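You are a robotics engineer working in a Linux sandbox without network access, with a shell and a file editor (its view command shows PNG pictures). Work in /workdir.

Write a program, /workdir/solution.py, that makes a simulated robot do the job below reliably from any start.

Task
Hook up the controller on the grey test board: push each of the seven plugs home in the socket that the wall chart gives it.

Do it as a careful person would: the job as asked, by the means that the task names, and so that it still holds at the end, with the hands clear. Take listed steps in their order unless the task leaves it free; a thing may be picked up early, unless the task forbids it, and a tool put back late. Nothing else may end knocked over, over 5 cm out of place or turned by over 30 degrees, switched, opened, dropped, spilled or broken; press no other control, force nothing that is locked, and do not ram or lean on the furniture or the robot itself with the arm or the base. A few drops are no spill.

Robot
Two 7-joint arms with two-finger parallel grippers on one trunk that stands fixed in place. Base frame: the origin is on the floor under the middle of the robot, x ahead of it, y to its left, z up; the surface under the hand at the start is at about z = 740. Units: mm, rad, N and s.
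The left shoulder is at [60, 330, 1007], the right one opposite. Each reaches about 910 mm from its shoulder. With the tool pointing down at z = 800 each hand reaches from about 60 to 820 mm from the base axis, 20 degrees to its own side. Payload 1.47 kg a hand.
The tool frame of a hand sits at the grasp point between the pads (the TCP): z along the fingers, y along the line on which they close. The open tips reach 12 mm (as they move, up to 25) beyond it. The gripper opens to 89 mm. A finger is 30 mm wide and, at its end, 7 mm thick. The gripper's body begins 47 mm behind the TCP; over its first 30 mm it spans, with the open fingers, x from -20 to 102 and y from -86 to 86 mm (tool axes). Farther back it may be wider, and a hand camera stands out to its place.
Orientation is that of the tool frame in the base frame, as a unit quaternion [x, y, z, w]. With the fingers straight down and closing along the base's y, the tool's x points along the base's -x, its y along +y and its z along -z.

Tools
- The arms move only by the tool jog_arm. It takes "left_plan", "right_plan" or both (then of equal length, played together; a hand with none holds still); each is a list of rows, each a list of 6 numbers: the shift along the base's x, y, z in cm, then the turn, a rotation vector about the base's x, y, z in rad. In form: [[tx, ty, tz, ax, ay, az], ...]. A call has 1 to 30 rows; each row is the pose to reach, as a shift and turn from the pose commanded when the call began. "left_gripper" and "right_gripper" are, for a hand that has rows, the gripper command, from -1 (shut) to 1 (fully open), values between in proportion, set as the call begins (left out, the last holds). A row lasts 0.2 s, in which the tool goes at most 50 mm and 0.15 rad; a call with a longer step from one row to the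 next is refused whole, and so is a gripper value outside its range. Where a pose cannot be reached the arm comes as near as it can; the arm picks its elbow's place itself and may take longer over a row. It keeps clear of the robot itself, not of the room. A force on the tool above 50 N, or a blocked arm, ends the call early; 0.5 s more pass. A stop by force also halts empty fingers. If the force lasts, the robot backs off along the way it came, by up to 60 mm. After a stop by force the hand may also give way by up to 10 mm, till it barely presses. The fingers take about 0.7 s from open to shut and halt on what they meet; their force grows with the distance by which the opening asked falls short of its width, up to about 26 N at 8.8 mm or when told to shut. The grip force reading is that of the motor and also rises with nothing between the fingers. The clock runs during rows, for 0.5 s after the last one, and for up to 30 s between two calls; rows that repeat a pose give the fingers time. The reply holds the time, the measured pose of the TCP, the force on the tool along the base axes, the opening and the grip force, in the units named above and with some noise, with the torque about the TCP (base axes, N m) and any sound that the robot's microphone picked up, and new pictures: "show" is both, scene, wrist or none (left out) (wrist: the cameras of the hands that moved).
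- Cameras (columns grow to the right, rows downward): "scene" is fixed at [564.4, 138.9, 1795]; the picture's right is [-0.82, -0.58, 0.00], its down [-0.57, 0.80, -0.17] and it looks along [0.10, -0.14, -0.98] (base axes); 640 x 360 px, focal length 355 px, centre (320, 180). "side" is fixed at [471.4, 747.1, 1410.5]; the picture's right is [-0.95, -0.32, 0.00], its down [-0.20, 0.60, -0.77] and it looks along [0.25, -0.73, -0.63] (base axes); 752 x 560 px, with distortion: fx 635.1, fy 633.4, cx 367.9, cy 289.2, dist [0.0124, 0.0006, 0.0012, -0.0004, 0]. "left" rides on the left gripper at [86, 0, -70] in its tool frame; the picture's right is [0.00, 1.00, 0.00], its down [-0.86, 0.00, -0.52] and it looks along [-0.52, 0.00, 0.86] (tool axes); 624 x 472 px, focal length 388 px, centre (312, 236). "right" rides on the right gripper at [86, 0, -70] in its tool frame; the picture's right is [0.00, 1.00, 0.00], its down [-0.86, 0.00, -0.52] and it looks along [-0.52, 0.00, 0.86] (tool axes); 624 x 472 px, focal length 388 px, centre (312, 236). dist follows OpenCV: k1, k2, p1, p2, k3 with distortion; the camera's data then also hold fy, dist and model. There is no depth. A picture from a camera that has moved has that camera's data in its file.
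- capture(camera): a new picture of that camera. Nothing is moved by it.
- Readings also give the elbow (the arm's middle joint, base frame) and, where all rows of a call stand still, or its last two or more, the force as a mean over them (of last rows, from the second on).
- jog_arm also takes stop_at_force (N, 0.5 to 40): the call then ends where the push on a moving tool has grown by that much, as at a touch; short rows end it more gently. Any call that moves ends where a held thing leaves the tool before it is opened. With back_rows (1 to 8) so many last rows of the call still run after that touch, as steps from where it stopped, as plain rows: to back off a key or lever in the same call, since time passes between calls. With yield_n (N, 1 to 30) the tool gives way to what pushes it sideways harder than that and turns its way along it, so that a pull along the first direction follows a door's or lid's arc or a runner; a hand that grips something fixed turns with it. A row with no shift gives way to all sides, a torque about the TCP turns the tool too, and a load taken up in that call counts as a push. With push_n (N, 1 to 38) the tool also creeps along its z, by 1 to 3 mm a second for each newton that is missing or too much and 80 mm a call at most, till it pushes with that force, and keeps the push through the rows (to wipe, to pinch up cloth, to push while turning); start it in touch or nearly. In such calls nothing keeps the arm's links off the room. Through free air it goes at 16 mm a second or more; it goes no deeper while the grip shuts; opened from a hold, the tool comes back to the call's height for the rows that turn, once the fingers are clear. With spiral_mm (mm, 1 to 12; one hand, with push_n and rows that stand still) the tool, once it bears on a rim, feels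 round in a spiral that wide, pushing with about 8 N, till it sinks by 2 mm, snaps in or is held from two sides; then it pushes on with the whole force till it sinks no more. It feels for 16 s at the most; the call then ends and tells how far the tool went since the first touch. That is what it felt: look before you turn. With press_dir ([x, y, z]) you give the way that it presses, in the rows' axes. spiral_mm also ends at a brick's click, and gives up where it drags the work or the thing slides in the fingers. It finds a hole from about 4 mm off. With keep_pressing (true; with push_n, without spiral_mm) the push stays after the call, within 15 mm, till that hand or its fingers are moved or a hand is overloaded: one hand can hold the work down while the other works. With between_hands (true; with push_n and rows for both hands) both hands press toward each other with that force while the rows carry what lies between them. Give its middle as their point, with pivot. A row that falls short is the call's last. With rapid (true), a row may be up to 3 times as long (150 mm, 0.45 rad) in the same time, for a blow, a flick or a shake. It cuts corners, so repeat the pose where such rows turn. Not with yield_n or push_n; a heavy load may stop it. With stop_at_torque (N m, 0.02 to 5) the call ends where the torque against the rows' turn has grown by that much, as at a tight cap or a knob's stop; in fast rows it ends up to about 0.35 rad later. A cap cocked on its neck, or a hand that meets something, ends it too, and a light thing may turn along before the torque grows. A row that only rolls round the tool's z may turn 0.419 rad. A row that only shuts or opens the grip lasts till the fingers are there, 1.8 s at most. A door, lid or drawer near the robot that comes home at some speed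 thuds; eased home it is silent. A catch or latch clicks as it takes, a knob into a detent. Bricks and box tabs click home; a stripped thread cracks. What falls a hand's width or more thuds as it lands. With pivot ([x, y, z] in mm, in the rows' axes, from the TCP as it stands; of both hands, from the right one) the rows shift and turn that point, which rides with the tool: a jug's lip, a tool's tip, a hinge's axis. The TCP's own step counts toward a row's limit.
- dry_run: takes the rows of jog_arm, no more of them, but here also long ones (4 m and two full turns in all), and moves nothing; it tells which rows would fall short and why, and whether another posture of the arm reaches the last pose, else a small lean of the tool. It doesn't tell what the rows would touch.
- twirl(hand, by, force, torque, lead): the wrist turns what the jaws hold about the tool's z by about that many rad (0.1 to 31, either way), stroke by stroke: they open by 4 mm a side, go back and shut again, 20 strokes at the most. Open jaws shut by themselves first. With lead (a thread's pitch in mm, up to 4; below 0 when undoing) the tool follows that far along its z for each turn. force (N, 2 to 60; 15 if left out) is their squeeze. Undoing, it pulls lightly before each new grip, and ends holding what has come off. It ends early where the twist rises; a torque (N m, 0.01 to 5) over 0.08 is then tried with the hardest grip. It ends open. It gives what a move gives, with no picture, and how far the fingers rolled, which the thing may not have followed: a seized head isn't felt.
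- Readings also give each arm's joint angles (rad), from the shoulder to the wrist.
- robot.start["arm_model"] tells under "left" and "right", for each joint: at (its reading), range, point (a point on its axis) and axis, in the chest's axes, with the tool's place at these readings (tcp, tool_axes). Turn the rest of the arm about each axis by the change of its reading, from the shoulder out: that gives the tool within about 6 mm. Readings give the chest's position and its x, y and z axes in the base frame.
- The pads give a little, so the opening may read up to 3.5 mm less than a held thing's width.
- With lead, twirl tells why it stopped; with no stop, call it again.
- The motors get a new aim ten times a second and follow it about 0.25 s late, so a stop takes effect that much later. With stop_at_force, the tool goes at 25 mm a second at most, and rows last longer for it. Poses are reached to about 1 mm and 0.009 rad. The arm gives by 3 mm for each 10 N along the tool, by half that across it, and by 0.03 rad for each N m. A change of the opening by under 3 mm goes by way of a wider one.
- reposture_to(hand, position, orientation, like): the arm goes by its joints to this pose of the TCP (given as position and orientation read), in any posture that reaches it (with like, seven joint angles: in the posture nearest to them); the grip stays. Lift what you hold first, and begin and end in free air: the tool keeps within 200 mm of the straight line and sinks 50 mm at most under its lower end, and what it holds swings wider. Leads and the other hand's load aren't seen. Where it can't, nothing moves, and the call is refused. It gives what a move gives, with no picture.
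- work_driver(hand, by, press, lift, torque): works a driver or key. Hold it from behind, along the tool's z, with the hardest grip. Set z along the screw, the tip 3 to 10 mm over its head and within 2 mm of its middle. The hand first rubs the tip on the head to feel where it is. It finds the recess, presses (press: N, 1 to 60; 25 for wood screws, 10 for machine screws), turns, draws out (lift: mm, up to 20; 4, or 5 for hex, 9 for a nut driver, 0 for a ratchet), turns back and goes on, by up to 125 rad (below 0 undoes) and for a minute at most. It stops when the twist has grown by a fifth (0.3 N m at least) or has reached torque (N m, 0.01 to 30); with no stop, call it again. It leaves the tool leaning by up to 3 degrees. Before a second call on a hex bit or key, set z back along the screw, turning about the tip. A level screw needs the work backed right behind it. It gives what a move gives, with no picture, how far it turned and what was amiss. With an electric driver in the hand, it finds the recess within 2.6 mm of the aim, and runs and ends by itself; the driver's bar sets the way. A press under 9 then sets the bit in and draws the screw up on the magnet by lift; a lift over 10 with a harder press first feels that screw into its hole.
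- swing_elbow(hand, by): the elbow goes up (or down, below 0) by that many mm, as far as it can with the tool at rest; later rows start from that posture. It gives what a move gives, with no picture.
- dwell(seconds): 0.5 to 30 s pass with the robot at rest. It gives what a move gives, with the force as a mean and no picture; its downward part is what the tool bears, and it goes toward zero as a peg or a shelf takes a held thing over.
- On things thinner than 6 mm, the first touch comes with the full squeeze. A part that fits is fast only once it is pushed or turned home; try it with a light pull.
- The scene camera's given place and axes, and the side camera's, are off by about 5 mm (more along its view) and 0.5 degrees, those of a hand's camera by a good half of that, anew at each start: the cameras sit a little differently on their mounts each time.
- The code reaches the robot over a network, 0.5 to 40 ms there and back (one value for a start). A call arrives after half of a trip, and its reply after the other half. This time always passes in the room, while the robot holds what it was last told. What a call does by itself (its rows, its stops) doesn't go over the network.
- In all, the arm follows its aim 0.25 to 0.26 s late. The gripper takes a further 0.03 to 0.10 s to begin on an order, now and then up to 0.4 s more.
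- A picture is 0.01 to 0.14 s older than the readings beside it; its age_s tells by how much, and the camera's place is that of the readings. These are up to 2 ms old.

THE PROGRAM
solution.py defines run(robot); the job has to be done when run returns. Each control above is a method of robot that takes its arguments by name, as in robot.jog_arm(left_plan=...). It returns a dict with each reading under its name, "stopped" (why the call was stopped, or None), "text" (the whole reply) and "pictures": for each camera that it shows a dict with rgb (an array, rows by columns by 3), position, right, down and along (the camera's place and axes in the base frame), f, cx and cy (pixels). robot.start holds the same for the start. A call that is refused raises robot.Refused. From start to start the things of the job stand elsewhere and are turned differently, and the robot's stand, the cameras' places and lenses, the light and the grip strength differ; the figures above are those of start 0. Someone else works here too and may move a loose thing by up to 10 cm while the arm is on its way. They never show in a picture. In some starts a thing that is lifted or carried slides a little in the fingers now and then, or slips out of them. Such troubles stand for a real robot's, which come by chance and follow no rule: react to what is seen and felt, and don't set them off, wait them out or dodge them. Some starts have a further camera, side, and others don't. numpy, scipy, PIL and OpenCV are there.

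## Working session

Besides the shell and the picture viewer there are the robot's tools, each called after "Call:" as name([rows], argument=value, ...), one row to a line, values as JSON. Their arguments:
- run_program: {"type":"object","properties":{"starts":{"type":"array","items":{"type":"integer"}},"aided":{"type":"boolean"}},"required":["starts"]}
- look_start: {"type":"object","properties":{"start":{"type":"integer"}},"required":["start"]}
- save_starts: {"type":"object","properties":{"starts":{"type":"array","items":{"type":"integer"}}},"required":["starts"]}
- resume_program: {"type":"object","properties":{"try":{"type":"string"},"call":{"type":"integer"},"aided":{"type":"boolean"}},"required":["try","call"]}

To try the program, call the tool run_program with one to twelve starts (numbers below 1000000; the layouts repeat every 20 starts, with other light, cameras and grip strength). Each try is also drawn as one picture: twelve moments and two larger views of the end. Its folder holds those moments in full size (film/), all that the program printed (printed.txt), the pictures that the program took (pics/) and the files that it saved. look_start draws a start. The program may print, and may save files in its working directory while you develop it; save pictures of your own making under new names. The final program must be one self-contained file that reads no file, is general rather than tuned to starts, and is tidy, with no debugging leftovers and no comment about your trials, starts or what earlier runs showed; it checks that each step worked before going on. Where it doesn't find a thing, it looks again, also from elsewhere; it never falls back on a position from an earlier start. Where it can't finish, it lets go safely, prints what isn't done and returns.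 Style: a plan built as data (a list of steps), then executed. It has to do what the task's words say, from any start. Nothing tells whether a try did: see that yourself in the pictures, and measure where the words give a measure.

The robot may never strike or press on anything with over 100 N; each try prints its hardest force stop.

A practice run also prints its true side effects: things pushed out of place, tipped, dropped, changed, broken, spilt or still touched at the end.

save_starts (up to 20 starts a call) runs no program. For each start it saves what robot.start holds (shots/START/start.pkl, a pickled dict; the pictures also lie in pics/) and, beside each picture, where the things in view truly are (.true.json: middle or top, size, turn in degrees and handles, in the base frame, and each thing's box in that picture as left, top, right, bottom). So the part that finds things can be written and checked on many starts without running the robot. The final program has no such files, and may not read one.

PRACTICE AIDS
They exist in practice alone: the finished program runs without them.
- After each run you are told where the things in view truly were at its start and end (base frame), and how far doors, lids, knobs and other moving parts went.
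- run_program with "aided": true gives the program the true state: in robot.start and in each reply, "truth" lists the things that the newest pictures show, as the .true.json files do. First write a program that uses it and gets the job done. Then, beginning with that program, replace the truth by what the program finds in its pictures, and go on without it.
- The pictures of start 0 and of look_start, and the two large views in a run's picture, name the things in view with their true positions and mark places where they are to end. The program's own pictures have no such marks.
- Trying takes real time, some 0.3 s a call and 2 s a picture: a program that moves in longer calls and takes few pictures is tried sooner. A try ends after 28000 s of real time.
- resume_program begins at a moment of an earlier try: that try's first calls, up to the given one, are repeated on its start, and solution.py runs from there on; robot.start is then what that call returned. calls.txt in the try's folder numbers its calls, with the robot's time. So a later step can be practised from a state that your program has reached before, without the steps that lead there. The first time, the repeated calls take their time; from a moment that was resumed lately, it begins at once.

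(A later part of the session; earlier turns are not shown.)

```bash
cd /workdir && ls && wc -l src/*.py dev/*.py && cat src/a_head.py src/d_hand.py
```

```text
dev
pics
runs
shots
solution.py
src
start0
    83 src/a_head.py
   195 src/b_view.py
   188 src/c_plug.py
   116 src/d_hand.py
   112 src/e_plan.py
   376 src/f_job.py
    26 dev/base.py
   209 dev/e_job_old.py
    31 dev/fitlead.py
    32 dev/fitlead2.py
    15 dev/layouts.py
    17 dev/load.py
    14 dev/mont.py
    11 dev/pushes.py
    14 dev/showlog.py
   807 dev/solution_006.py
    10 dev/t1.py
    33 dev/t2.py
    14 dev/t3.py
    26 dev/t4.py
    20 dev/t5.py
    16 dev/t6.py
    12 dev/t7.py
    21 dev/t_plan.py
    18 dev/t_seat.py
    35 dev/tail1.py
    51 dev/tail2.py
    66 dev/vis0.py
    51 dev/vis1.py
  2619 total
"""Hook up the controller on the test board: seven plugs into the sockets that the wall chart names.

The hand cameras are calibrated on the row of sockets, the chart is read from the wall, and a plan
(a list of steps) is built from what lies on the board.  Every step looks before it moves and checks
its result; when one fails, the board is looked at again and the rest of the plan is built anew.
Units are mm, rad, N and s.  The rail frame has its origin in the mouth of the middle socket, x into
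the sockets, y along the row towards socket 1, z up.  A plug's frame has its origin in the middle of
the plug and x towards its nose.
"""
from collections import Counter, namedtuple
from itertools import combinations, product

import cv2
import numpy as np
from scipy.ndimage import map_coordinates
from scipy.optimize import least_squares
from scipy.spatial.transform import Rotation as Rot

# ---------------------------------------------------------------- the parts

Lead = namedtuple("Lead", "hue width height thickness length anchor heading spring")
LEADS = {  # hue (degrees); plug body; cable; where and which way (degrees) it enters its device; its spring
    "green": Lead(128, 14, 12, 4.4, 270, (-165, 266), 45, 1),
    "red": Lead(4, 22, 14, 5.5, 274, (56, 200), 0, 16),
    "yellow": Lead(51, 22, 14, 5.5, 264, (-65, 227), 35, 3),
    "orange": Lead(28, 14, 12, 4.4, 298, (-13, -248), -15, 1),
    "purple": Lead(-82, 14, 12, 4.4, 324, (-158, -277), -65, 1),
    "black": Lead(None, 17, 12, 4.4, 296, (86, -204), -10, 3),
    "blue": Lead(-142, 14, 12, 4.4, 305, (-75, -268), -55, 1),
}
PLUG_BOOT, PLUG_REAR, PLUG_SHOULDER, PLUG_TIP = -28.0, -19.0, 9.0, 19.0
SOCKET_SIZES = [(14, 12), (22, 14), (22, 14), (14, 12), (14, 12), (17, 12), (14, 12)]
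SOCKET_PITCH = 46.0
MOUTH_HEIGHT = 20.0  # over the board
BENCH_HEIGHT = 740.0  # nominal; the board's height is felt
FREE_AREA = ((-228, -12), (-262, 228))  # of the board, in the rail frame
WALL = 275.0  # behind the sockets
MOTOR_AXIS, MOTOR_RADIUS, MOTOR_FACE = (-30.0, 34.0), 50.0, 232.0

# ---------------------------------------------------------------- geometry


def turn(yaw):
    return Rot.from_rotvec([0.0, 0.0, yaw])


def wrap(angle):
    return (angle + np.pi) % (2 * np.pi) - np.pi


class Frame:
    """A position and an orientation in the base frame."""

    def __init__(self, pos, rot):
        self.pos = np.array(pos, float)
        self.rot = rot if isinstance(rot, Rot) else turn(rot)
        self.axes = self.rot.as_matrix()
        self.yaw = float(np.arctan2(self.axes[1, 0], self.axes[0, 0]))

    def world(self, points):
        return np.asarray(points, float) @ self.axes.T + self.pos

    def local(self, points):
        return (np.asarray(points, float) - self.pos) @ self.axes

    def times(self, other):
        return Frame(self.world(other.pos), self.rot * other.rot)

    def inverse(self):
        return Frame(self.local([0, 0, 0]), self.rot.inv())

    def shifted(self, offset):
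        return Frame(self.pos + offset, self.rot)


def grid(*axes):
    return np.stack(np.meshgrid(*axes, indexing="ij"), -1).reshape(-1, len(axes))


def socket_y(number):
    return (4 - number) * SOCKET_PITCH


# ---------------------------------------------------------------- the hands

FINGERS_DOWN = Rot.from_quat([0, 1, 0, 0])
FULL_GAP = 88.8
PAD_GIVE = 0.7  # of the finger tips in a light touch
ARM_SPAN, WRIST_BACK, WRIST_UP = 649.0, 76.0, 247.0
POSTURE = {"left": [0.6, 0.4, -0.2, 1.45, 0.1, 1.3, -2.75], "right": [0.7, 0.5, -0.2, 1.3, 0.1, 1.3, -2.6]}


class StepFailed(Exception):
    """A step did not have the result that it should have."""


def tool_pose(pos, yaw=0.0, pitch=0.0, roll=0.0):
    """Fingers down and camera behind them; pitch raises the fingers to the front, roll to the left."""
    return Frame(pos, turn(yaw) * Rot.from_rotvec([roll, 0, 0]) * Rot.from_rotvec([0, -pitch, 0]) * FINGERS_DOWN)


class Hand:
    """One arm: absolute moves over jog_arm, and its calibrated camera."""

    def __init__(self, robot, name):
        self.robot, self.name, self.side = robot, name, 1 if name == "left" else -1
        self.reply = robot.start
        self.aim = self.tool
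        self.shoulder = np.add(robot.start["chest position"], robot.start["arm_model"][name]["point"][0])
        self.mount, self.rail = np.zeros(6), None

    @property
    def tool(self):
        return Frame(self.reply[self.name + "_position"], Rot.from_quat(self.reply[self.name + "_orientation"]))

    @property
    def gap(self):
        return self.reply[self.name + "_finger_gap"]

    def spare_reach(self, pos):
        """How much farther the arm could stretch with the fingers down at this place."""
        dx, dy, dz = np.moveaxis(np.subtract(pos, self.shoulder), -1, 0)
        return ARM_SPAN - np.hypot(np.hypot(dx, dy) - WRIST_BACK, dz + WRIST_UP)

    def within_reach(self, pos, spare=12.0):
        pos = np.array(pos, float)
        while self.spare_reach(pos) < spare and abs(pos[1] - self.shoulder[1]) > 5:
            pos[1] += 5 * np.sign(self.shoulder[1] - pos[1])
        return pos

    def yaw_for(self, plug):
        """The yaw at which the wrist can take this plug, and whether that is the wrong way round."""
        bearing = np.arctan2(*(plug.pos - self.shoulder)[1::-1])
        outward = (self.side * (plug.yaw - bearing) + 0.6) % (2 * np.pi) - 0.6
        backwards = outward > np.pi - 0.6
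        return bearing + self.side * max(outward - np.pi * backwards, -0.35), backwards

    def path(self, goals, step):
        poses, last = [], self.aim
        for goal in goals:
            shift, spin = goal.pos - last.pos, (goal.rot * last.rot.inv()).as_rotvec()
            count = int(max(1, np.ceil(np.linalg.norm(shift) / step), np.ceil(np.linalg.norm(spin) / 0.12)))
            poses += [Frame(last.pos + shift * k, Rot.from_rotvec(spin * k) * last.rot)
                      for k in np.arange(1, count + 1) / count]
            last = goal
        return poses

    def jog(self, poses, **options):
        """One call of jog_arm.  Returns False if it ended at the touch that was asked for."""
        rows = [[float(v) for v in (*(pose.pos - self.aim.pos) / 10, *(pose.rot * self.aim.rot.inv()).as_rotvec())]
                for pose in poses]
        self.reply = self.robot.jog_arm(**{self.name + "_plan": rows}, **options)
        stopped = self.reply["stopped"] or ("out of reach" if "out of reach" in self.reply["text"] else None)
        self.aim = self.tool if stopped or "push_n" in options else poses[-1]
        if stopped and "as much as was asked" not in stopped:
            raise StepFailed(f"the {self.name} hand did not get there ({stopped})")
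        return not stopped

    def gripper(self, gap):
        return {} if gap is None else {self.name + "_gripper": float(np.clip(2 * gap / FULL_GAP - 1, -1, 1))}

    def move(self, *goals, step=35.0, gap=None):
        """Goes through the poses in free air, and learns the arm's own error from where it ends."""
        poses = self.path(goals, step) + [goals[-1]]
        for first in range(0, len(poses), 30):
            self.jog(poses[first:first + 30], **self.gripper(gap))
        tool, aim = self.tool, self.aim
        self.aim = Frame(aim.pos + 0.4 * (tool.pos - aim.pos),
                         Rot.from_rotvec(0.6 * (tool.rot * aim.rot.inv()).as_rotvec()) * aim.rot)

    def touches(self, goal, step, force):
        """Goes slowly towards the pose; True if it met a push of so many newtons on the way."""
        poses = self.path([goal], step)
        return not all(self.jog(poses[first:first + 30], stop_at_force=force) for first in range(0, len(poses), 30))

    def feel_in(self, direction, force):
        """Presses on a rim, feels round for the hole and pushes in."""
        self.jog([self.aim] * 3, push_n=force, spiral_mm=4, press_dir=[float(v) for v in direction])

    def set_gap(self, gap):
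        self.jog([self.aim] * 3, **self.gripper(gap))

    def travel(self, goal):
        """A long way through free air, ending in the arm's usual posture with the fingers open."""
        try:
            self.reply = self.robot.reposture_to(hand=self.name, position=[float(v) for v in goal.pos],
                                                 orientation=[float(v) for v in goal.rot.as_quat()],
                                                 like=POSTURE[self.name])
            self.aim = goal if np.linalg.norm(self.tool.pos - goal.pos) < 4 else self.tool
        except self.robot.Refused:
            pass
        self.move(goal, gap=FULL_GAP)

    def look(self):
        view = View(self.robot.capture(camera=self.name)["pictures"][self.name], self.mount)
        view.hide_fingers(self.tool, self.gap)
        return view
```

```bash
cd /workdir && cat src/f_job.py
```

```text
# ---------------------------------------------------------------- the job

OVERVIEW = (-133.0, 256.0)  # of the TCP, behind and above the sockets' mouths
SAFE_HEIGHT = 125.0  # of the TCP over the mouths: the finger tips clear everything on the board
CARRY_LIFT = 45.0
PUSH_FORCE = 22.0
FIRM_GRIPS = (-11, -8, -15, -19)  # of the TCP along the plug; the fingers end short of the shoulder
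END_GRIPS = (-25, -2, 6, 14, 26, -46)  # good for drawing a plug out from among other things
MOST_FAILURES = 7  # for one plug

Hold = namedtuple("Hold", "plug in_hand along backwards")


class Job:
    def __init__(self, robot):
        self.robot = robot
        self.left, self.right = self.hands = Hand(robot, "left"), Hand(robot, "right")
        self.active = self.rail = self.sockets = self.planner = None
        self.home, self.unlatched, self.loose, self.leads = set(), {}, {}, {}
        self.moved, self.failed, self.tried = Counter(), Counter(), Counter()

    def do(self, step):
        getattr(self, step.action)(*(item for item in step[1:] if item is not None))

    # -- moving about

    def rise(self, hand):
        climb = (self.rail.pos[2] if self.rail else BENCH_HEIGHT + 24) + SAFE_HEIGHT - hand.aim.pos[2]
        if climb > 20:
            top = hand.aim.shifted([0, 0, climb])
            hand.move(hand.aim.shifted([0, 0, min(climb, 40)]),
                      top.shifted([min(hand.spare_reach(top.pos) - 12, 0), 0, 0]))

    def park(self, hand):
        self.rise(hand)
        hand.travel(tool_pose([500, hand.side * 340, BENCH_HEIGHT + 280]))

    def use(self, hand):
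        """Takes the other hand out of the way and brings this one over the board."""
        if self.active is not hand:
            self.park(self.right if hand is self.left else self.left)
            self.active = hand
            self.rise(hand)
            hand.travel(self.overview_pose(hand))

    def overview_pose(self, hand, back=0.0, sideways=0.0):
        return tool_pose(hand.within_reach(self.rail.world([OVERVIEW[0] - back, sideways, OVERVIEW[1]])), self.rail.yaw)

    def reach(self, hand, *poses):
        """The least spare reach of a hand that carries a plug between these (x, y, yaw) of the rail frame."""
        places = [self.rail.world(np.multiply(pose, [1, 1, 0]) + [FIRM_GRIPS[0], 0, 50]) for pose in poses]
        return np.min(np.broadcast_arrays(*map(hand.spare_reach, places)), axis=0)

    def can_carry(self, *poses):
        return np.maximum(self.reach(self.left, *poses), self.reach(self.right, *poses)) > 10

    def best_hand(self, *poses):
        hand = max(self.hands, key=lambda hand: min(self.reach(hand, *poses), 40) + 15 * (hand is self.active))
        if self.reach(hand, *poses) < 10:
            hand = max(self.hands, key=lambda hand: self.reach(hand, *poses))
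        self.use(hand)
        return hand

    def flat(self, plug):
        return np.array([*self.rail.local(plug.pos)[:2], wrap(plug.yaw - self.rail.yaw)])

    # -- getting to know the place

    def find_sockets(self):
        guesses = guess_rails(View(self.robot.start["pictures"]["scene"]), 1)
        guesses += [Frame([x, y, guesses[0].pos[2]], 0.0) for x in (700, 620) for y in (50, -50, 150, -150)]
        for guess in guesses:
            self.rail = guess
            hand = self.left if guess.pos[1] > 0 else self.right
            self.use(hand)
            hand.move(self.overview_pose(hand))
            self.rail = find_rail(hand.look())
            if self.rail:
                return
        raise StepFailed("the row of sockets was not found")

    def read_chart(self):
        hand = self.active
        for back, sideways, height, pitch in ((-90, 0, 240, 0.95), (-120, 40, 300, 0.8), (-60, -40, 200, 1.05)):
            hand.move(tool_pose(self.rail.world([back, sideways, height]), self.rail.yaw, pitch))
            self.sockets = read_chart(hand.look(), self.rail)
            if self.sockets:
                break
        hand.travel(self.overview_pose(hand))
        if not self.sockets:
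            raise StepFailed("the wall chart could not be read")
        self.planner = Planner(self.sockets, self.can_carry)

    def calibrate(self, hand):
        """Finds this hand's camera error and the sockets as this arm sees and feels them."""
        self.use(hand)
        self.rise(hand)
        hand.move(self.overview_pose(hand), gap=FULL_GAP)
        views = [hand.look()]
        for yaw, pitch, height in ((0.7, 0.0, 125), (0.0, 0.3, 110), (0.0, 0.0, 110)):
            pos = hand.within_reach(self.rail.world([-30, hand.side * 50, height]), 25)
            hand.move(tool_pose(pos, self.rail.yaw + hand.side * yaw, pitch))
            views.append(hand.look())
        rail, _, share = calibrate(views, find_rail(views[0]) or self.rail)
        if share < 0.3:
            raise StepFailed("the sockets did not match in the hand's pictures")
        board = self.feel_board(hand, TopView(views[0], rail, np.arange(-200, 0, 1.0), np.arange(-180, 180, 1.0)))
        hand.rail, hand.mount, _ = calibrate(views, rail, board + MOUTH_HEIGHT)
        self.rail = hand.rail

    def feel_board(self, hand, top):
        """Touches a bare spot of the board with the finger tips and returns its height."""
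        bare = (top.clear > 0) & ~top.leads & (top.white < 0.6)
        room = cv2.distanceTransform(np.pad(bare, 1).astype(np.uint8), cv2.DIST_L2, 3)[1:-1, 1:-1] * top.step
        spots = top.rail.world(top.cells * [1, 1, 0]) + [0, 0, finger_tip(0) - MOUTH_HEIGHT]
        merit = np.minimum(room, 32) - 0.02 * np.abs(top.cells[..., 1] - hand.side * 50)
        spot = tool_pose(spots.reshape(-1, 3)[np.argmax(merit - 99 * (hand.spare_reach(spots) < 30))], top.rail.yaw)
        hand.move(spot.shifted([0, 0, 100]), spot.shifted([0, 0, 25]), step=25, gap=0)
        touched = hand.touches(spot.shifted([0, 0, 6]), 4, 4) or hand.touches(spot.shifted([0, 0, -6]), 1, 3)
        height = hand.tool.pos[2] + PAD_GIVE
        self.rise(hand)
        if not touched or abs(height - spot.pos[2]) > 3:
            raise StepFailed("the board was not where it was seen")
        return height - finger_tip(0)

    def survey(self):
        """Finds each plug, in its socket or on the board; looks from elsewhere for those not seen."""
        self.home, self.unlatched, self.loose, self.leads = set(), {}, {}, {}
        for back, sideways in ((0, 0), (50, 110), (50, -110), (-50, 130), (-50, -130)):
            unseen = set(LEADS) - self.home - set(self.unlatched) - set(self.loose)
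            if not unseen:
                break
            hand = self.best_hand([OVERVIEW[0] - back, sideways, 0]) if sideways else self.active
            self.rise(hand)
            hand.move(self.overview_pose(hand, back, sideways), gap=FULL_GAP)
            top = TopView(hand.look(), hand.rail, np.arange(-280, 10, 1.0), np.arange(-300, 280, 1.0))
            for name in unseen:
                self.leads[name] = top.lead_points(name)
                seated = top.find_seated(name, self.sockets[name])
                if seated and hand.rail.local(seated.pos)[0] > -PLUG_SHOULDER - 2:
                    self.home.add(name)
                elif seated:
                    self.unlatched[name] = seated
                elif plug := top.find_plug(name):
                    self.loose[name] = plug

    def close_look(self, hand, name):
        """Looks at the plug from just above, and follows it if it has been moved."""
        rail = hand.rail
        for _ in range(3):
            self.rise(hand)
            x, y, _ = rail.local(self.loose[name].pos)
            hand.move(tool_pose(hand.within_reach(rail.world([x + 10, y, SAFE_HEIGHT - 15])), rail.yaw), gap=FULL_GAP)
            top = TopView(hand.look(), rail, np.arange(x - 90, x + 70, 0.5), np.arange(y - 110, y + 110, 0.5))
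            plug = top.find_plug(name)
            if plug is None:
                break
            shift, self.loose[name] = np.linalg.norm(plug.pos - self.loose[name].pos), plug
            if shift < 25:
                return top
        raise StepFailed(f"the {name} plug is not where it was")

    # -- taking and leaving a plug

    def choose_grip(self, top, name):
        """Where along the plug the fingers have most room, and how high their tips must stay."""
        plug, half, low = self.loose[name], LEADS[name].width / 2, 3 - LEADS[name].height / 2
        strangers = sum(mask for other, mask in top.masks.items() if other != name) > 0
        neighbours = np.vstack([np.full((1, 2), 999.0)]
                               + [plug_points(other, self.flat(p)) for other, p in self.loose.items() if other != name])
        neighbours = plug.local(self.rail.world(np.pad(neighbours, ((0, 0), (0, 1)))))
        options = []
        for rank, along in enumerate(FIRM_GRIPS + END_GRIPS):
            xs = np.linspace(along - 16, along + 16, 17)
            sides = np.outer([-1, 1], np.linspace(half + 1.5, half + FINGER_ROOM + 1, 8)).ravel()
            beside = top.at(top.leads, plug.world(grid(xs, sides, [low]))).mean()
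            across = top.at(strangers, plug.world(grid(xs, np.linspace(1 - half, half - 1, 7), [-low + 5]))).mean()
            blocked = np.any((np.abs(neighbours[:, 0] - along) < 19) & (np.abs(neighbours[:, 1]) < half + FINGER_ROOM))
            blocked |= self.rail.local(plug.world([along + 15, 0, 0]))[0] > -7
            cost = (0.05 * rank + 1.5 * (along in END_GRIPS) + 3 * beside + 30 * across + 5 * blocked
                    + 0.9 * self.tried[name, along])
            options.append((cost, along, 6.5 if beside > 0.01 and PLUG_REAR < along + 10 < PLUG_TIP + 10 else 2.8))
        _, along, height = min(options)
        self.tried[name, along] += 1
        return along, height

    def grasp(self, hand, name, plug, along, height):
        """Takes the plug with the finger tips `height` over its underside."""
        lead, (x, y, _) = LEADS[name], self.flat(plug)
        yaw, backwards = hand.yaw_for(plug)
        lean = np.sign(y) * 0.16 * (abs(y) > 150 and x > -100)
        tips = plug.world([along, 0, height - lead.height / 2 + abs(lean) * lead.width / 2])
        goal = tool_pose(tips, yaw, roll=lean * np.cos(yaw))
        goal = goal.shifted(-finger_tip(lead.width) * goal.axes[:, 2])
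        opening = lead.width + 9 + 30 * abs(np.sin(yaw - plug.yaw))
        hand.move(goal.shifted([0, 0, 100 + self.rail.pos[2] - plug.pos[2] - 14]), gap=opening)
        hand.move(goal.shifted([0, 0, 35]), step=20)
        if hand.touches(goal, 3, 4):
            if hand.tool.pos[2] - goal.pos[2] + height > 8:
                raise StepFailed(f"a finger met something beside the {name} plug")
            hand.jog([hand.aim.shifted([0, 0, 1.2])])
        hand.set_gap(0)
        least = lead.width - 1.5 if PLUG_REAR - 10 < along < PLUG_SHOULDER + 10 else 2
        if not least < hand.gap < lead.width + 1.5:
            raise StepFailed(f"the {name} plug is not between the fingers")
        x, _, z = hand.tool.local(plug.pos)
        in_hand = Frame([x, 0, z], FINGERS_DOWN * turn(np.pi * backwards))
        return Hold(hand.tool.times(in_hand), in_hand, along, backwards)

    def take(self, hand, name):
        """Takes a loose plug.  One that can be had only by an end, or backwards, is laid down again
        so that it can be taken well; then None is returned."""
        top = self.close_look(hand, name)
        hold = self.grasp(hand, name, self.loose[name], *self.choose_grip(top, name))
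        if hold.backwards:
            self.put_down(hand, name, hold, Frame(hold.plug.pos, self.rail.yaw), 12)
        elif hold.along in END_GRIPS:
            room = -50 - self.flat(hold.plug)[0]
            shift = min(room, 35) if hold.along > -10 and room > 15 else -35
            self.put_down(hand, name, hold, hold.plug.shifted(shift * hold.plug.axes[:, 0] * [1, 1, 0]), 1.5)
        else:
            return hold

    def carry(self, hand, name, hold, goal, lift, stop_over=0.0):
        """Lifts the held plug, takes it across and lowers it to `stop_over` above the goal."""
        end, gap = goal.times(hold.in_hand.inverse()), hand.gap
        start, level = hand.aim, hand.aim.pos[2] + lift
        hand.move(start.shifted([0, 0, min(lift, 7)]), start.shifted([0, 0, lift]),
                  end.shifted([0, 0, level - end.pos[2]]), end.shifted([0, 0, min(stop_over, level - end.pos[2])]),
                  step=14)
        if hand.gap < gap - 2:
            raise StepFailed(f"the {name} plug slipped out of the fingers")
        return end

    def put_down(self, hand, name, hold, goal, lift):
        end = self.carry(hand, name, hold, goal, lift, 12)
        hand.touches(end.shifted([0, 0, -0.5]), 2, 3)
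        self.let_go(hand)

    def let_go(self, hand):
        if hand.gap < 40:
            hand.set_gap(max(hand.gap, 12) + 9)
        self.rise(hand)

    # -- the steps

    def set_aside(self, name, spot):
        hand = self.best_hand(self.flat(self.loose[name]), spot)
        hold = self.take(hand, name)
        if hold:
            self.moved[name] += 1
            goal = hand.rail.times(Frame([*spot[:2], LEADS[name].height / 2 - MOUTH_HEIGHT], spot[2]))
            self.put_down(hand, name, hold, goal, CARRY_LIFT / 2)

    def plug_in(self, name, number):
        hand = self.best_hand(self.flat(self.loose[name]), self.planner.mouths[name])
        hold = self.take(hand, name)
        if hold:
            standoff = 22
            before = hand.rail.times(Frame([-PLUG_TIP - standoff, socket_y(number), 0], 0.0))
            pose = self.carry(hand, name, hold, before, CARRY_LIFT)
            mouth = pose.shifted(standoff * hand.rail.axes[:, 0] + self.sight(hand, name, hold))
            if not any(self.push_home(hand, mouth.shifted([0, 0, rise])) for rise in (0.3, 3, -2)):
                hand.move(pose, step=8)
                self.put_down(hand, name, hold, Frame(hold.plug.pos, hold.plug.yaw), CARRY_LIFT / 2)
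                raise StepFailed(f"the {name} plug would not go into socket {number}")
            self.let_go(hand)

    def sight(self, hand, name, hold):
        """The shift that puts the held plug's nose in line with its socket, from a picture of both."""
        view, tool = hand.look(), hand.tool
        view.clear[:] = 1
        nose, nose_share = fit_edges([view], lambda *_: held_outline(name), tool.times(hold.in_hand).shifted,
                                     [0, 0, 0], [2, 1, 0.05], (9, 5, 2.5, 2))
        socket, socket_share = fit_edges([view], lambda *_: socket_edges(self.sockets[name]), hand.rail.shifted,
                                         [0, 0, 0], [0.05, 1, 1], (5, 3, 2))
        return socket * [0, 1, 0] * (socket_share > 0.35) - nose * (nose_share > 0.45)

    def push_home(self, hand, mouth):
        """Feels the nose into the socket, pushes it home and tries it with a light pull."""
        ahead = hand.rail.axes[:, 0]
        hand.move(mouth.shifted(-6 * ahead), step=5)
        hand.touches(mouth.shifted(4 * ahead), 0.8, 4)
        if (hand.tool.pos - mouth.pos) @ ahead > 2:
            hand.touches(hand.aim.shifted(17 * ahead + [0, 0, 0.8]), 1.2, PUSH_FORCE)
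        else:
            hand.feel_in(ahead, PUSH_FORCE)
        return self.is_fast(hand)

    def is_fast(self, hand):
        if hand.gap < 8:
            raise StepFailed("the plug left the fingers at the socket")
        return hand.touches(hand.aim.shifted(-6 * hand.rail.axes[:, 0]), 0.6, 4)

    def press_home(self, name):
        """For a plug that sits in its socket but is not home."""
        hand = self.best_hand(self.planner.mouths[name])
        self.rise(hand)
        self.grasp(hand, name, self.unlatched[name], FIRM_GRIPS[0] - 2, 0.0)
        hand.touches(hand.aim.shifted(18 * hand.rail.axes[:, 0]), 1.2, PUSH_FORCE)
        fast = self.is_fast(hand)
        self.let_go(hand)
        if not fast:
            raise StepFailed(f"the {name} plug did not latch")

    # -- the whole

    def make_plan(self):
        def hopeful(plugs):
            return {name: plug for name, plug in plugs.items() if self.failed[name] < MOST_FAILURES}

        loose = {name: self.flat(plug) for name, plug in hopeful(self.loose).items()}
        return ([Step("press_home", name) for name in hopeful(self.unlatched)]
                + self.planner.plan(loose, self.leads, self.moved, self.failed))

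    def went_as_planned(self, step):
        """Looks at the board; True if the step's plug is where it should be and the others have stayed."""
        expected = {name: self.flat(plug) for name, plug in self.loose.items() if name != step.subject}
        home = set(self.home)
        if step.action == "set_aside":
            expected[step.subject] = step.target
        else:
            home.add(step.subject)
        self.survey()
        return (home == self.home and set(expected) == set(self.loose)
                and all(np.linalg.norm((self.flat(self.loose[name]) - pose) * [1, 1, 30]) < 10
                        for name, pose in expected.items()))

    def prepare(self):
        for step in (Step("find_sockets"), Step("read_chart"), Step("calibrate", self.left),
                     Step("calibrate", self.right), Step("survey")):
            for tries_left in (2, 1, 0):
                try:
                    self.do(step)
                    break
                except StepFailed:
                    if not tries_left:
                        raise

    def wire_up(self):
        """Follows the plan while the board bears it out, and plans anew when it does not."""
        plan = self.make_plan()
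        for _ in range(60):
            if not plan:
                return
            step = plan.pop(0)
            try:
                self.do(step)
            except (StepFailed, self.robot.Refused) as trouble:
                print(f"{trouble}; looking again")
                self.failed[step.subject] += 1
                self.let_go(self.active)
            if not self.went_as_planned(step):
                plan = self.make_plan()

    def finish(self):
        """Leaves the hands open and clear of the board, and tells what is not done."""
        for hand in sorted(self.hands, key=lambda hand: hand is not self.active):
            try:
                self.let_go(hand)
                self.park(hand)
            except (StepFailed, self.robot.Refused) as trouble:
                print(trouble)
        missing = [name for name in LEADS if name not in self.home]
        print("Not plugged in: " + ", ".join(missing) if missing else "All seven plugs are home.")


def run(robot):
    job = Job(robot)
    try:
        job.prepare()
        job.wire_up()
    except (StepFailed, robot.Refused) as trouble:
        print(f"Cannot go on: {trouble}")
    finally:
        job.finish()
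```

```bash
cd /workdir && cat src/c_plug.py
```

```text
# ---------------------------------------------------------------- plugs and leads on the board


def colour_parts(log_rgb):
    """Brightness, hue (degrees), saturation and warmth of log colours taken against a grey."""
    red, green, blue = np.moveaxis(log_rgb, -1, 0)
    x, y = red - (green + blue) / 2, 0.866 * (green - blue)
    return (red + green + blue) / 3, np.degrees(np.arctan2(y, x)), np.hypot(x, y), red - blue


def colour_masks(log_rgb):
    brightness, hue, saturation, _ = colour_parts(log_rgb)
    masks = {}
    for name, lead in LEADS.items():
        if lead.hue is None:
            masks[name] = (brightness < -0.7) & (saturation < 0.2)
        else:
            near = 11 if 0 <= lead.hue < 60 else 25
            masks[name] = (saturation > 0.27) & (np.abs((hue - lead.hue + 180) % 360 - 180) < near)
    return masks


def plug_boxes(name):
    lead = LEADS[name]
    w, h, r = lead.width / 2 - 0.2, lead.height / 2 - 0.2, lead.thickness / 2 + 2
    return [np.array([(PLUG_REAR + 0.2, -w, -h), (PLUG_SHOULDER - 0.2, w, h)]),
            np.array([(PLUG_SHOULDER - 0.2, 2.45 - w, 2.45 - h), (PLUG_TIP - 0.2, w - 2.45, h - 2.45)]),
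            np.array([(PLUG_REAR - 14, -r, -r), (PLUG_REAR + 0.2, r, r)])]


def plug_outline(name, view, plug):
    """The edges of body and nose that stand against the background in this view."""
    boxes, eye, parts = plug_boxes(name), plug.local(view.camera.pos), []
    for box, others in ((boxes[0], boxes[1:]), (boxes[1], boxes[::2])):
        for axis, ends in product(range(3), product((0, 1), repeat=2)):
            across = [a for a in range(3) if a != axis]
            facing = [(eye[a] > box[1, a]) if e else (eye[a] < box[0, a]) for a, e in zip(across, ends)]
            if facing[0] == facing[1]:
                continue
            start, end, inward = box[0].copy(), box[1].copy(), np.zeros(3)
            for a, e in zip(across, ends):
                start[a] = end[a] = box[e, a]
                inward[a] = 1 - 2 * e
            rows = edge(start, end, inward, max(2, int((end - start)[axis] / 1.5)), 1.0)
            rays = rows[:, :3] - 0.7 * inward - eye
            rays[np.abs(rays) < 1e-6] = 1e-6
            for other in others:
                cuts = np.sort([(corner - eye) / rays for corner in other], axis=0)
                rows, rays = (a[cuts[0].max(1) > cuts[1].min(1)] for a in (rows, rays))
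            parts.append(rows)
    return np.vstack(parts)


class TopView:
    """A hand's picture redrawn as a map of the board, with what is plug and what is lead."""

    def __init__(self, view, rail, xs, ys):
        self.camera, self.rail = view.camera, rail
        self.corner, self.step, self.level = np.array([xs[0], ys[0]]), xs[1] - xs[0], 8 - MOUTH_HEIGHT
        self.cells = grid(xs, ys, [self.level]).reshape(len(xs), len(ys), 3)
        rgb, seen = view.resample(cv2.GaussianBlur(view.rgb, (0, 0), 0.7), rail.world(self.cells))
        self.clear = seen.astype(np.uint8)
        (x0, x1), (y0, y1) = FREE_AREA
        free = seen & np.outer((xs > x0) & (xs < x1), (ys > y0) & (ys < y1))
        colours = self.against_board(np.log(rgb + 10), free if free.sum() > 500 else np.ones_like(free))
        brightness, _, saturation, warmth = colour_parts(colours)
        self.masks = {name: (mask & seen).astype(np.float32) for name, mask in colour_masks(colours).items()}
        self.leads = sum(self.masks.values()) > 0
        pale = np.clip((0.3 - saturation) / 0.1, 0, 1) * np.clip((brightness + 0.9) / 0.3, 0, 1)
        white = (np.clip(brightness, -0.05, 0.5) + 3.0 * np.clip(warmth, -0.03, 0.12)) * pale
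        self.white = np.clip(white / 0.45, 0, 1) * seen
        self.relief = cv2.GaussianBlur(40 + 150 * white, (0, 0), 0.7)

    def against_board(self, log_rgb, free):
        board = overall = np.median(log_rgb[free], axis=0)
        size, small = free.shape[::-1], tuple(max(2, int(n * self.step / 4)) for n in free.shape[::-1])

        def spread(image):
            coarse = cv2.GaussianBlur(cv2.resize(image, small, interpolation=cv2.INTER_AREA), (0, 0), 3.5)
            return cv2.resize(coarse, size)

        for _ in range(2):
            brightness, _, saturation, warmth = colour_parts(log_rgb - board)
            bare = (free & (saturation < 0.07) & (warmth < 0.05) & (np.abs(brightness + 0.1) < 0.35)).astype(np.float32)
            board = (spread(log_rgb * bare[..., None]) + 0.01 * overall) / (spread(bare)[..., None] + 0.01)
        return log_rgb - board

    def project(self, points):
        eye, points = self.rail.local(self.camera.pos), self.rail.local(points)
        scale = (self.level - eye[2]) / (points[..., 2:] - eye[2])
        return ((eye[:2] + scale * (points[..., :2] - eye[:2]) - self.corner) / self.step)[..., ::-1]

    def at(self, image, points):
        return lookup(image, self.project(points), 0)

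    def find_plug(self, name):
        """The loose plug whose lead has this colour, as a Frame; or None."""
        lead, stride = LEADS[name], max(1, round(2 / self.step))
        half = lead.width / 2
        lying = lead.height / 2 - MOUTH_HEIGHT
        spots = cv2.GaussianBlur(self.white, (0, 0), 3 / self.step) > 0.3
        spots &= cv2.dilate(self.masks[name], np.ones((int(56 / self.step),) * 2)) > 0
        x, y = self.cells[..., 0], self.cells[..., 1]
        spots &= (x < -12) & (x > FREE_AREA[0][0] - 25) & ((y < MOTOR_FACE - 8) | (x < MOTOR_AXIS[0] - MOTOR_RADIUS))
        spots = self.cells[::stride, ::stride][spots[::stride, ::stride]]
        if not len(spots):
            return None
        eye = self.rail.local(self.camera.pos)
        spots = self.rail.world(eye + (spots - eye) * (lying - eye[2]) / (self.level - eye[2]))
        top = lead.height / 2
        body = np.vstack([grid(np.linspace(-17, 7, 6), [2 - half, 0, half - 2], [top]),
                          grid([13, 17], [5 - half, half - 5], [top - 3])])
        ring = np.vstack([grid(np.linspace(-16, 16, 5), [-half - 6, half + 6], [0]), grid([26], [-4, 4], [0])])
        boot = grid([-23, -26, -29, -33], [-1.2, 1.2], [1])
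        best = (0.0, None)
        for yaw in np.radians(np.arange(-180, 180, 7.5)):
            def mean(image, points):
                return self.at(image, spots[:, None] + turn(yaw).apply(points)).mean(1)

            score = (mean(self.white, body) - 0.6 * mean(self.white, ring)) * (0.15 + mean(self.masks[name], boot))
            if score.max() > best[0]:
                best = (score.max(), [*spots[score.argmax()], yaw])
        if best[0] < 0.25:
            return None
        values, share = fit_edges([self], lambda view, frame: plug_outline(name, view, frame),
                                  lambda p: Frame(p[:3], p[3]), best[1], [3, 3, 0.01, 0.15],
                                  [r / self.step for r in (4, 2.5, 1.8)])
        plug = Frame(values[:3], wrap(values[3]))
        if share < 0.35 or self.at(self.masks[name], plug.world(boot)).mean() < 0.25:
            return None
        return plug

    def find_seated(self, name, number):
        """The plug as a Frame if it sits in the socket, home or not; else None."""
        lead, xs = LEADS[name], np.arange(-42, -20, 0.25)
        lane = grid(xs, socket_y(number) + np.linspace(2 - lead.width / 2, lead.width / 2 - 2, 9), [lead.height / 2])
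        profile = lookup(self.relief, self.project(self.rail.world(lane))).reshape(len(xs), -1).mean(1)
        rear = xs[4:-4][np.argmax(profile[8:] - profile[:-8])]
        plug = self.rail.times(Frame([rear - PLUG_REAR, socket_y(number), 0], 0.0))
        boot = self.at(self.masks[name], plug.world(grid([-23, -26, -29], [-1, 1], [1]))).mean()
        body = self.at(self.white, plug.world(grid([-15, -9, -3, 3], [-4, 0, 4], [lead.height / 2]))).mean()
        return plug if boot > 0.5 and body > 0.6 and rear > PLUG_REAR - PLUG_TIP else None

    def lead_points(self, name):
        """Where this lead lies on the free part of the board, as (x, y) in the rail frame."""
        stride = max(1, round(3 / self.step))
        points = self.cells[::stride, ::stride][self.masks[name][::stride, ::stride] > 0]
        eye = self.rail.local(self.camera.pos)
        points = (eye + (points - eye) * (3 - MOUTH_HEIGHT - eye[2]) / (self.level - eye[2]))[:, :2]
        low, high = np.transpose(FREE_AREA)
        return points[np.all((points > low) & (points < high), axis=1)]


def held_outline(name):
    """The edges of a held plug that show from behind: nose and shoulders, and the flanks at the pads."""
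    (_, _, _), (shoulder, w, h) = plug_boxes(name)[0]
    (_, _, _), (tip, nose_w, nose_h) = plug_boxes(name)[1]
    parts = [edge((tip, -nose_w, nose_h), (tip, nose_w, nose_h), (-1, 0, 0), 8, 1.0)]
    for s in (-1, 1):
        parts += [edge((shoulder + 4, s * nose_w, nose_h), (tip, s * nose_w, nose_h), (0, -s, 0), 5, 0.8),
                  edge((shoulder, s * (nose_w + 0.6), h), (shoulder, s * w, h), (-1, 0, 0), 2, 0.6)]
    return np.vstack(parts)


# ---------------------------------------------------------------- the wall chart


def read_chart(view, rail):
    """Socket number for each lead, from the order of the coloured bars on the chart; or None."""
    ys, zs = np.arange(-260.0, 260.0), np.arange(-10.0, 430.0)
    rgb, seen = view.resample(view.rgb, rail.world(grid([WALL], ys, zs)).reshape(len(ys), len(zs), 3))
    if seen.sum() < 1000:
        return None
    colours = np.log(cv2.GaussianBlur(rgb, (0, 0), 0.8) + 10)
    masks = colour_masks(colours - np.median(colours[seen], axis=0))
    bars = np.array([cv2.blur((mask & seen).astype(np.float32), (5, 70)) for mask in masks.values()])
    column = bars[:, bars.max(2).min(0).argmax()]
    if column.max(1).min() < 0.75:
        return None
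    heights = np.array([np.median(zs[bar > 0.9 * bar.max()]) for bar in column])
    spacing = np.diff(np.sort(heights))
    if spacing.min() < 10 or np.ptp(spacing) > 0.35 * spacing.mean():
        return None
    sockets = {list(masks)[index]: row + 1 for row, index in enumerate(np.argsort(-heights))}
    fitting = all(SOCKET_SIZES[n - 1] == (LEADS[name].width, LEADS[name].height) for name, n in sockets.items())
    return sockets if fitting else None
```

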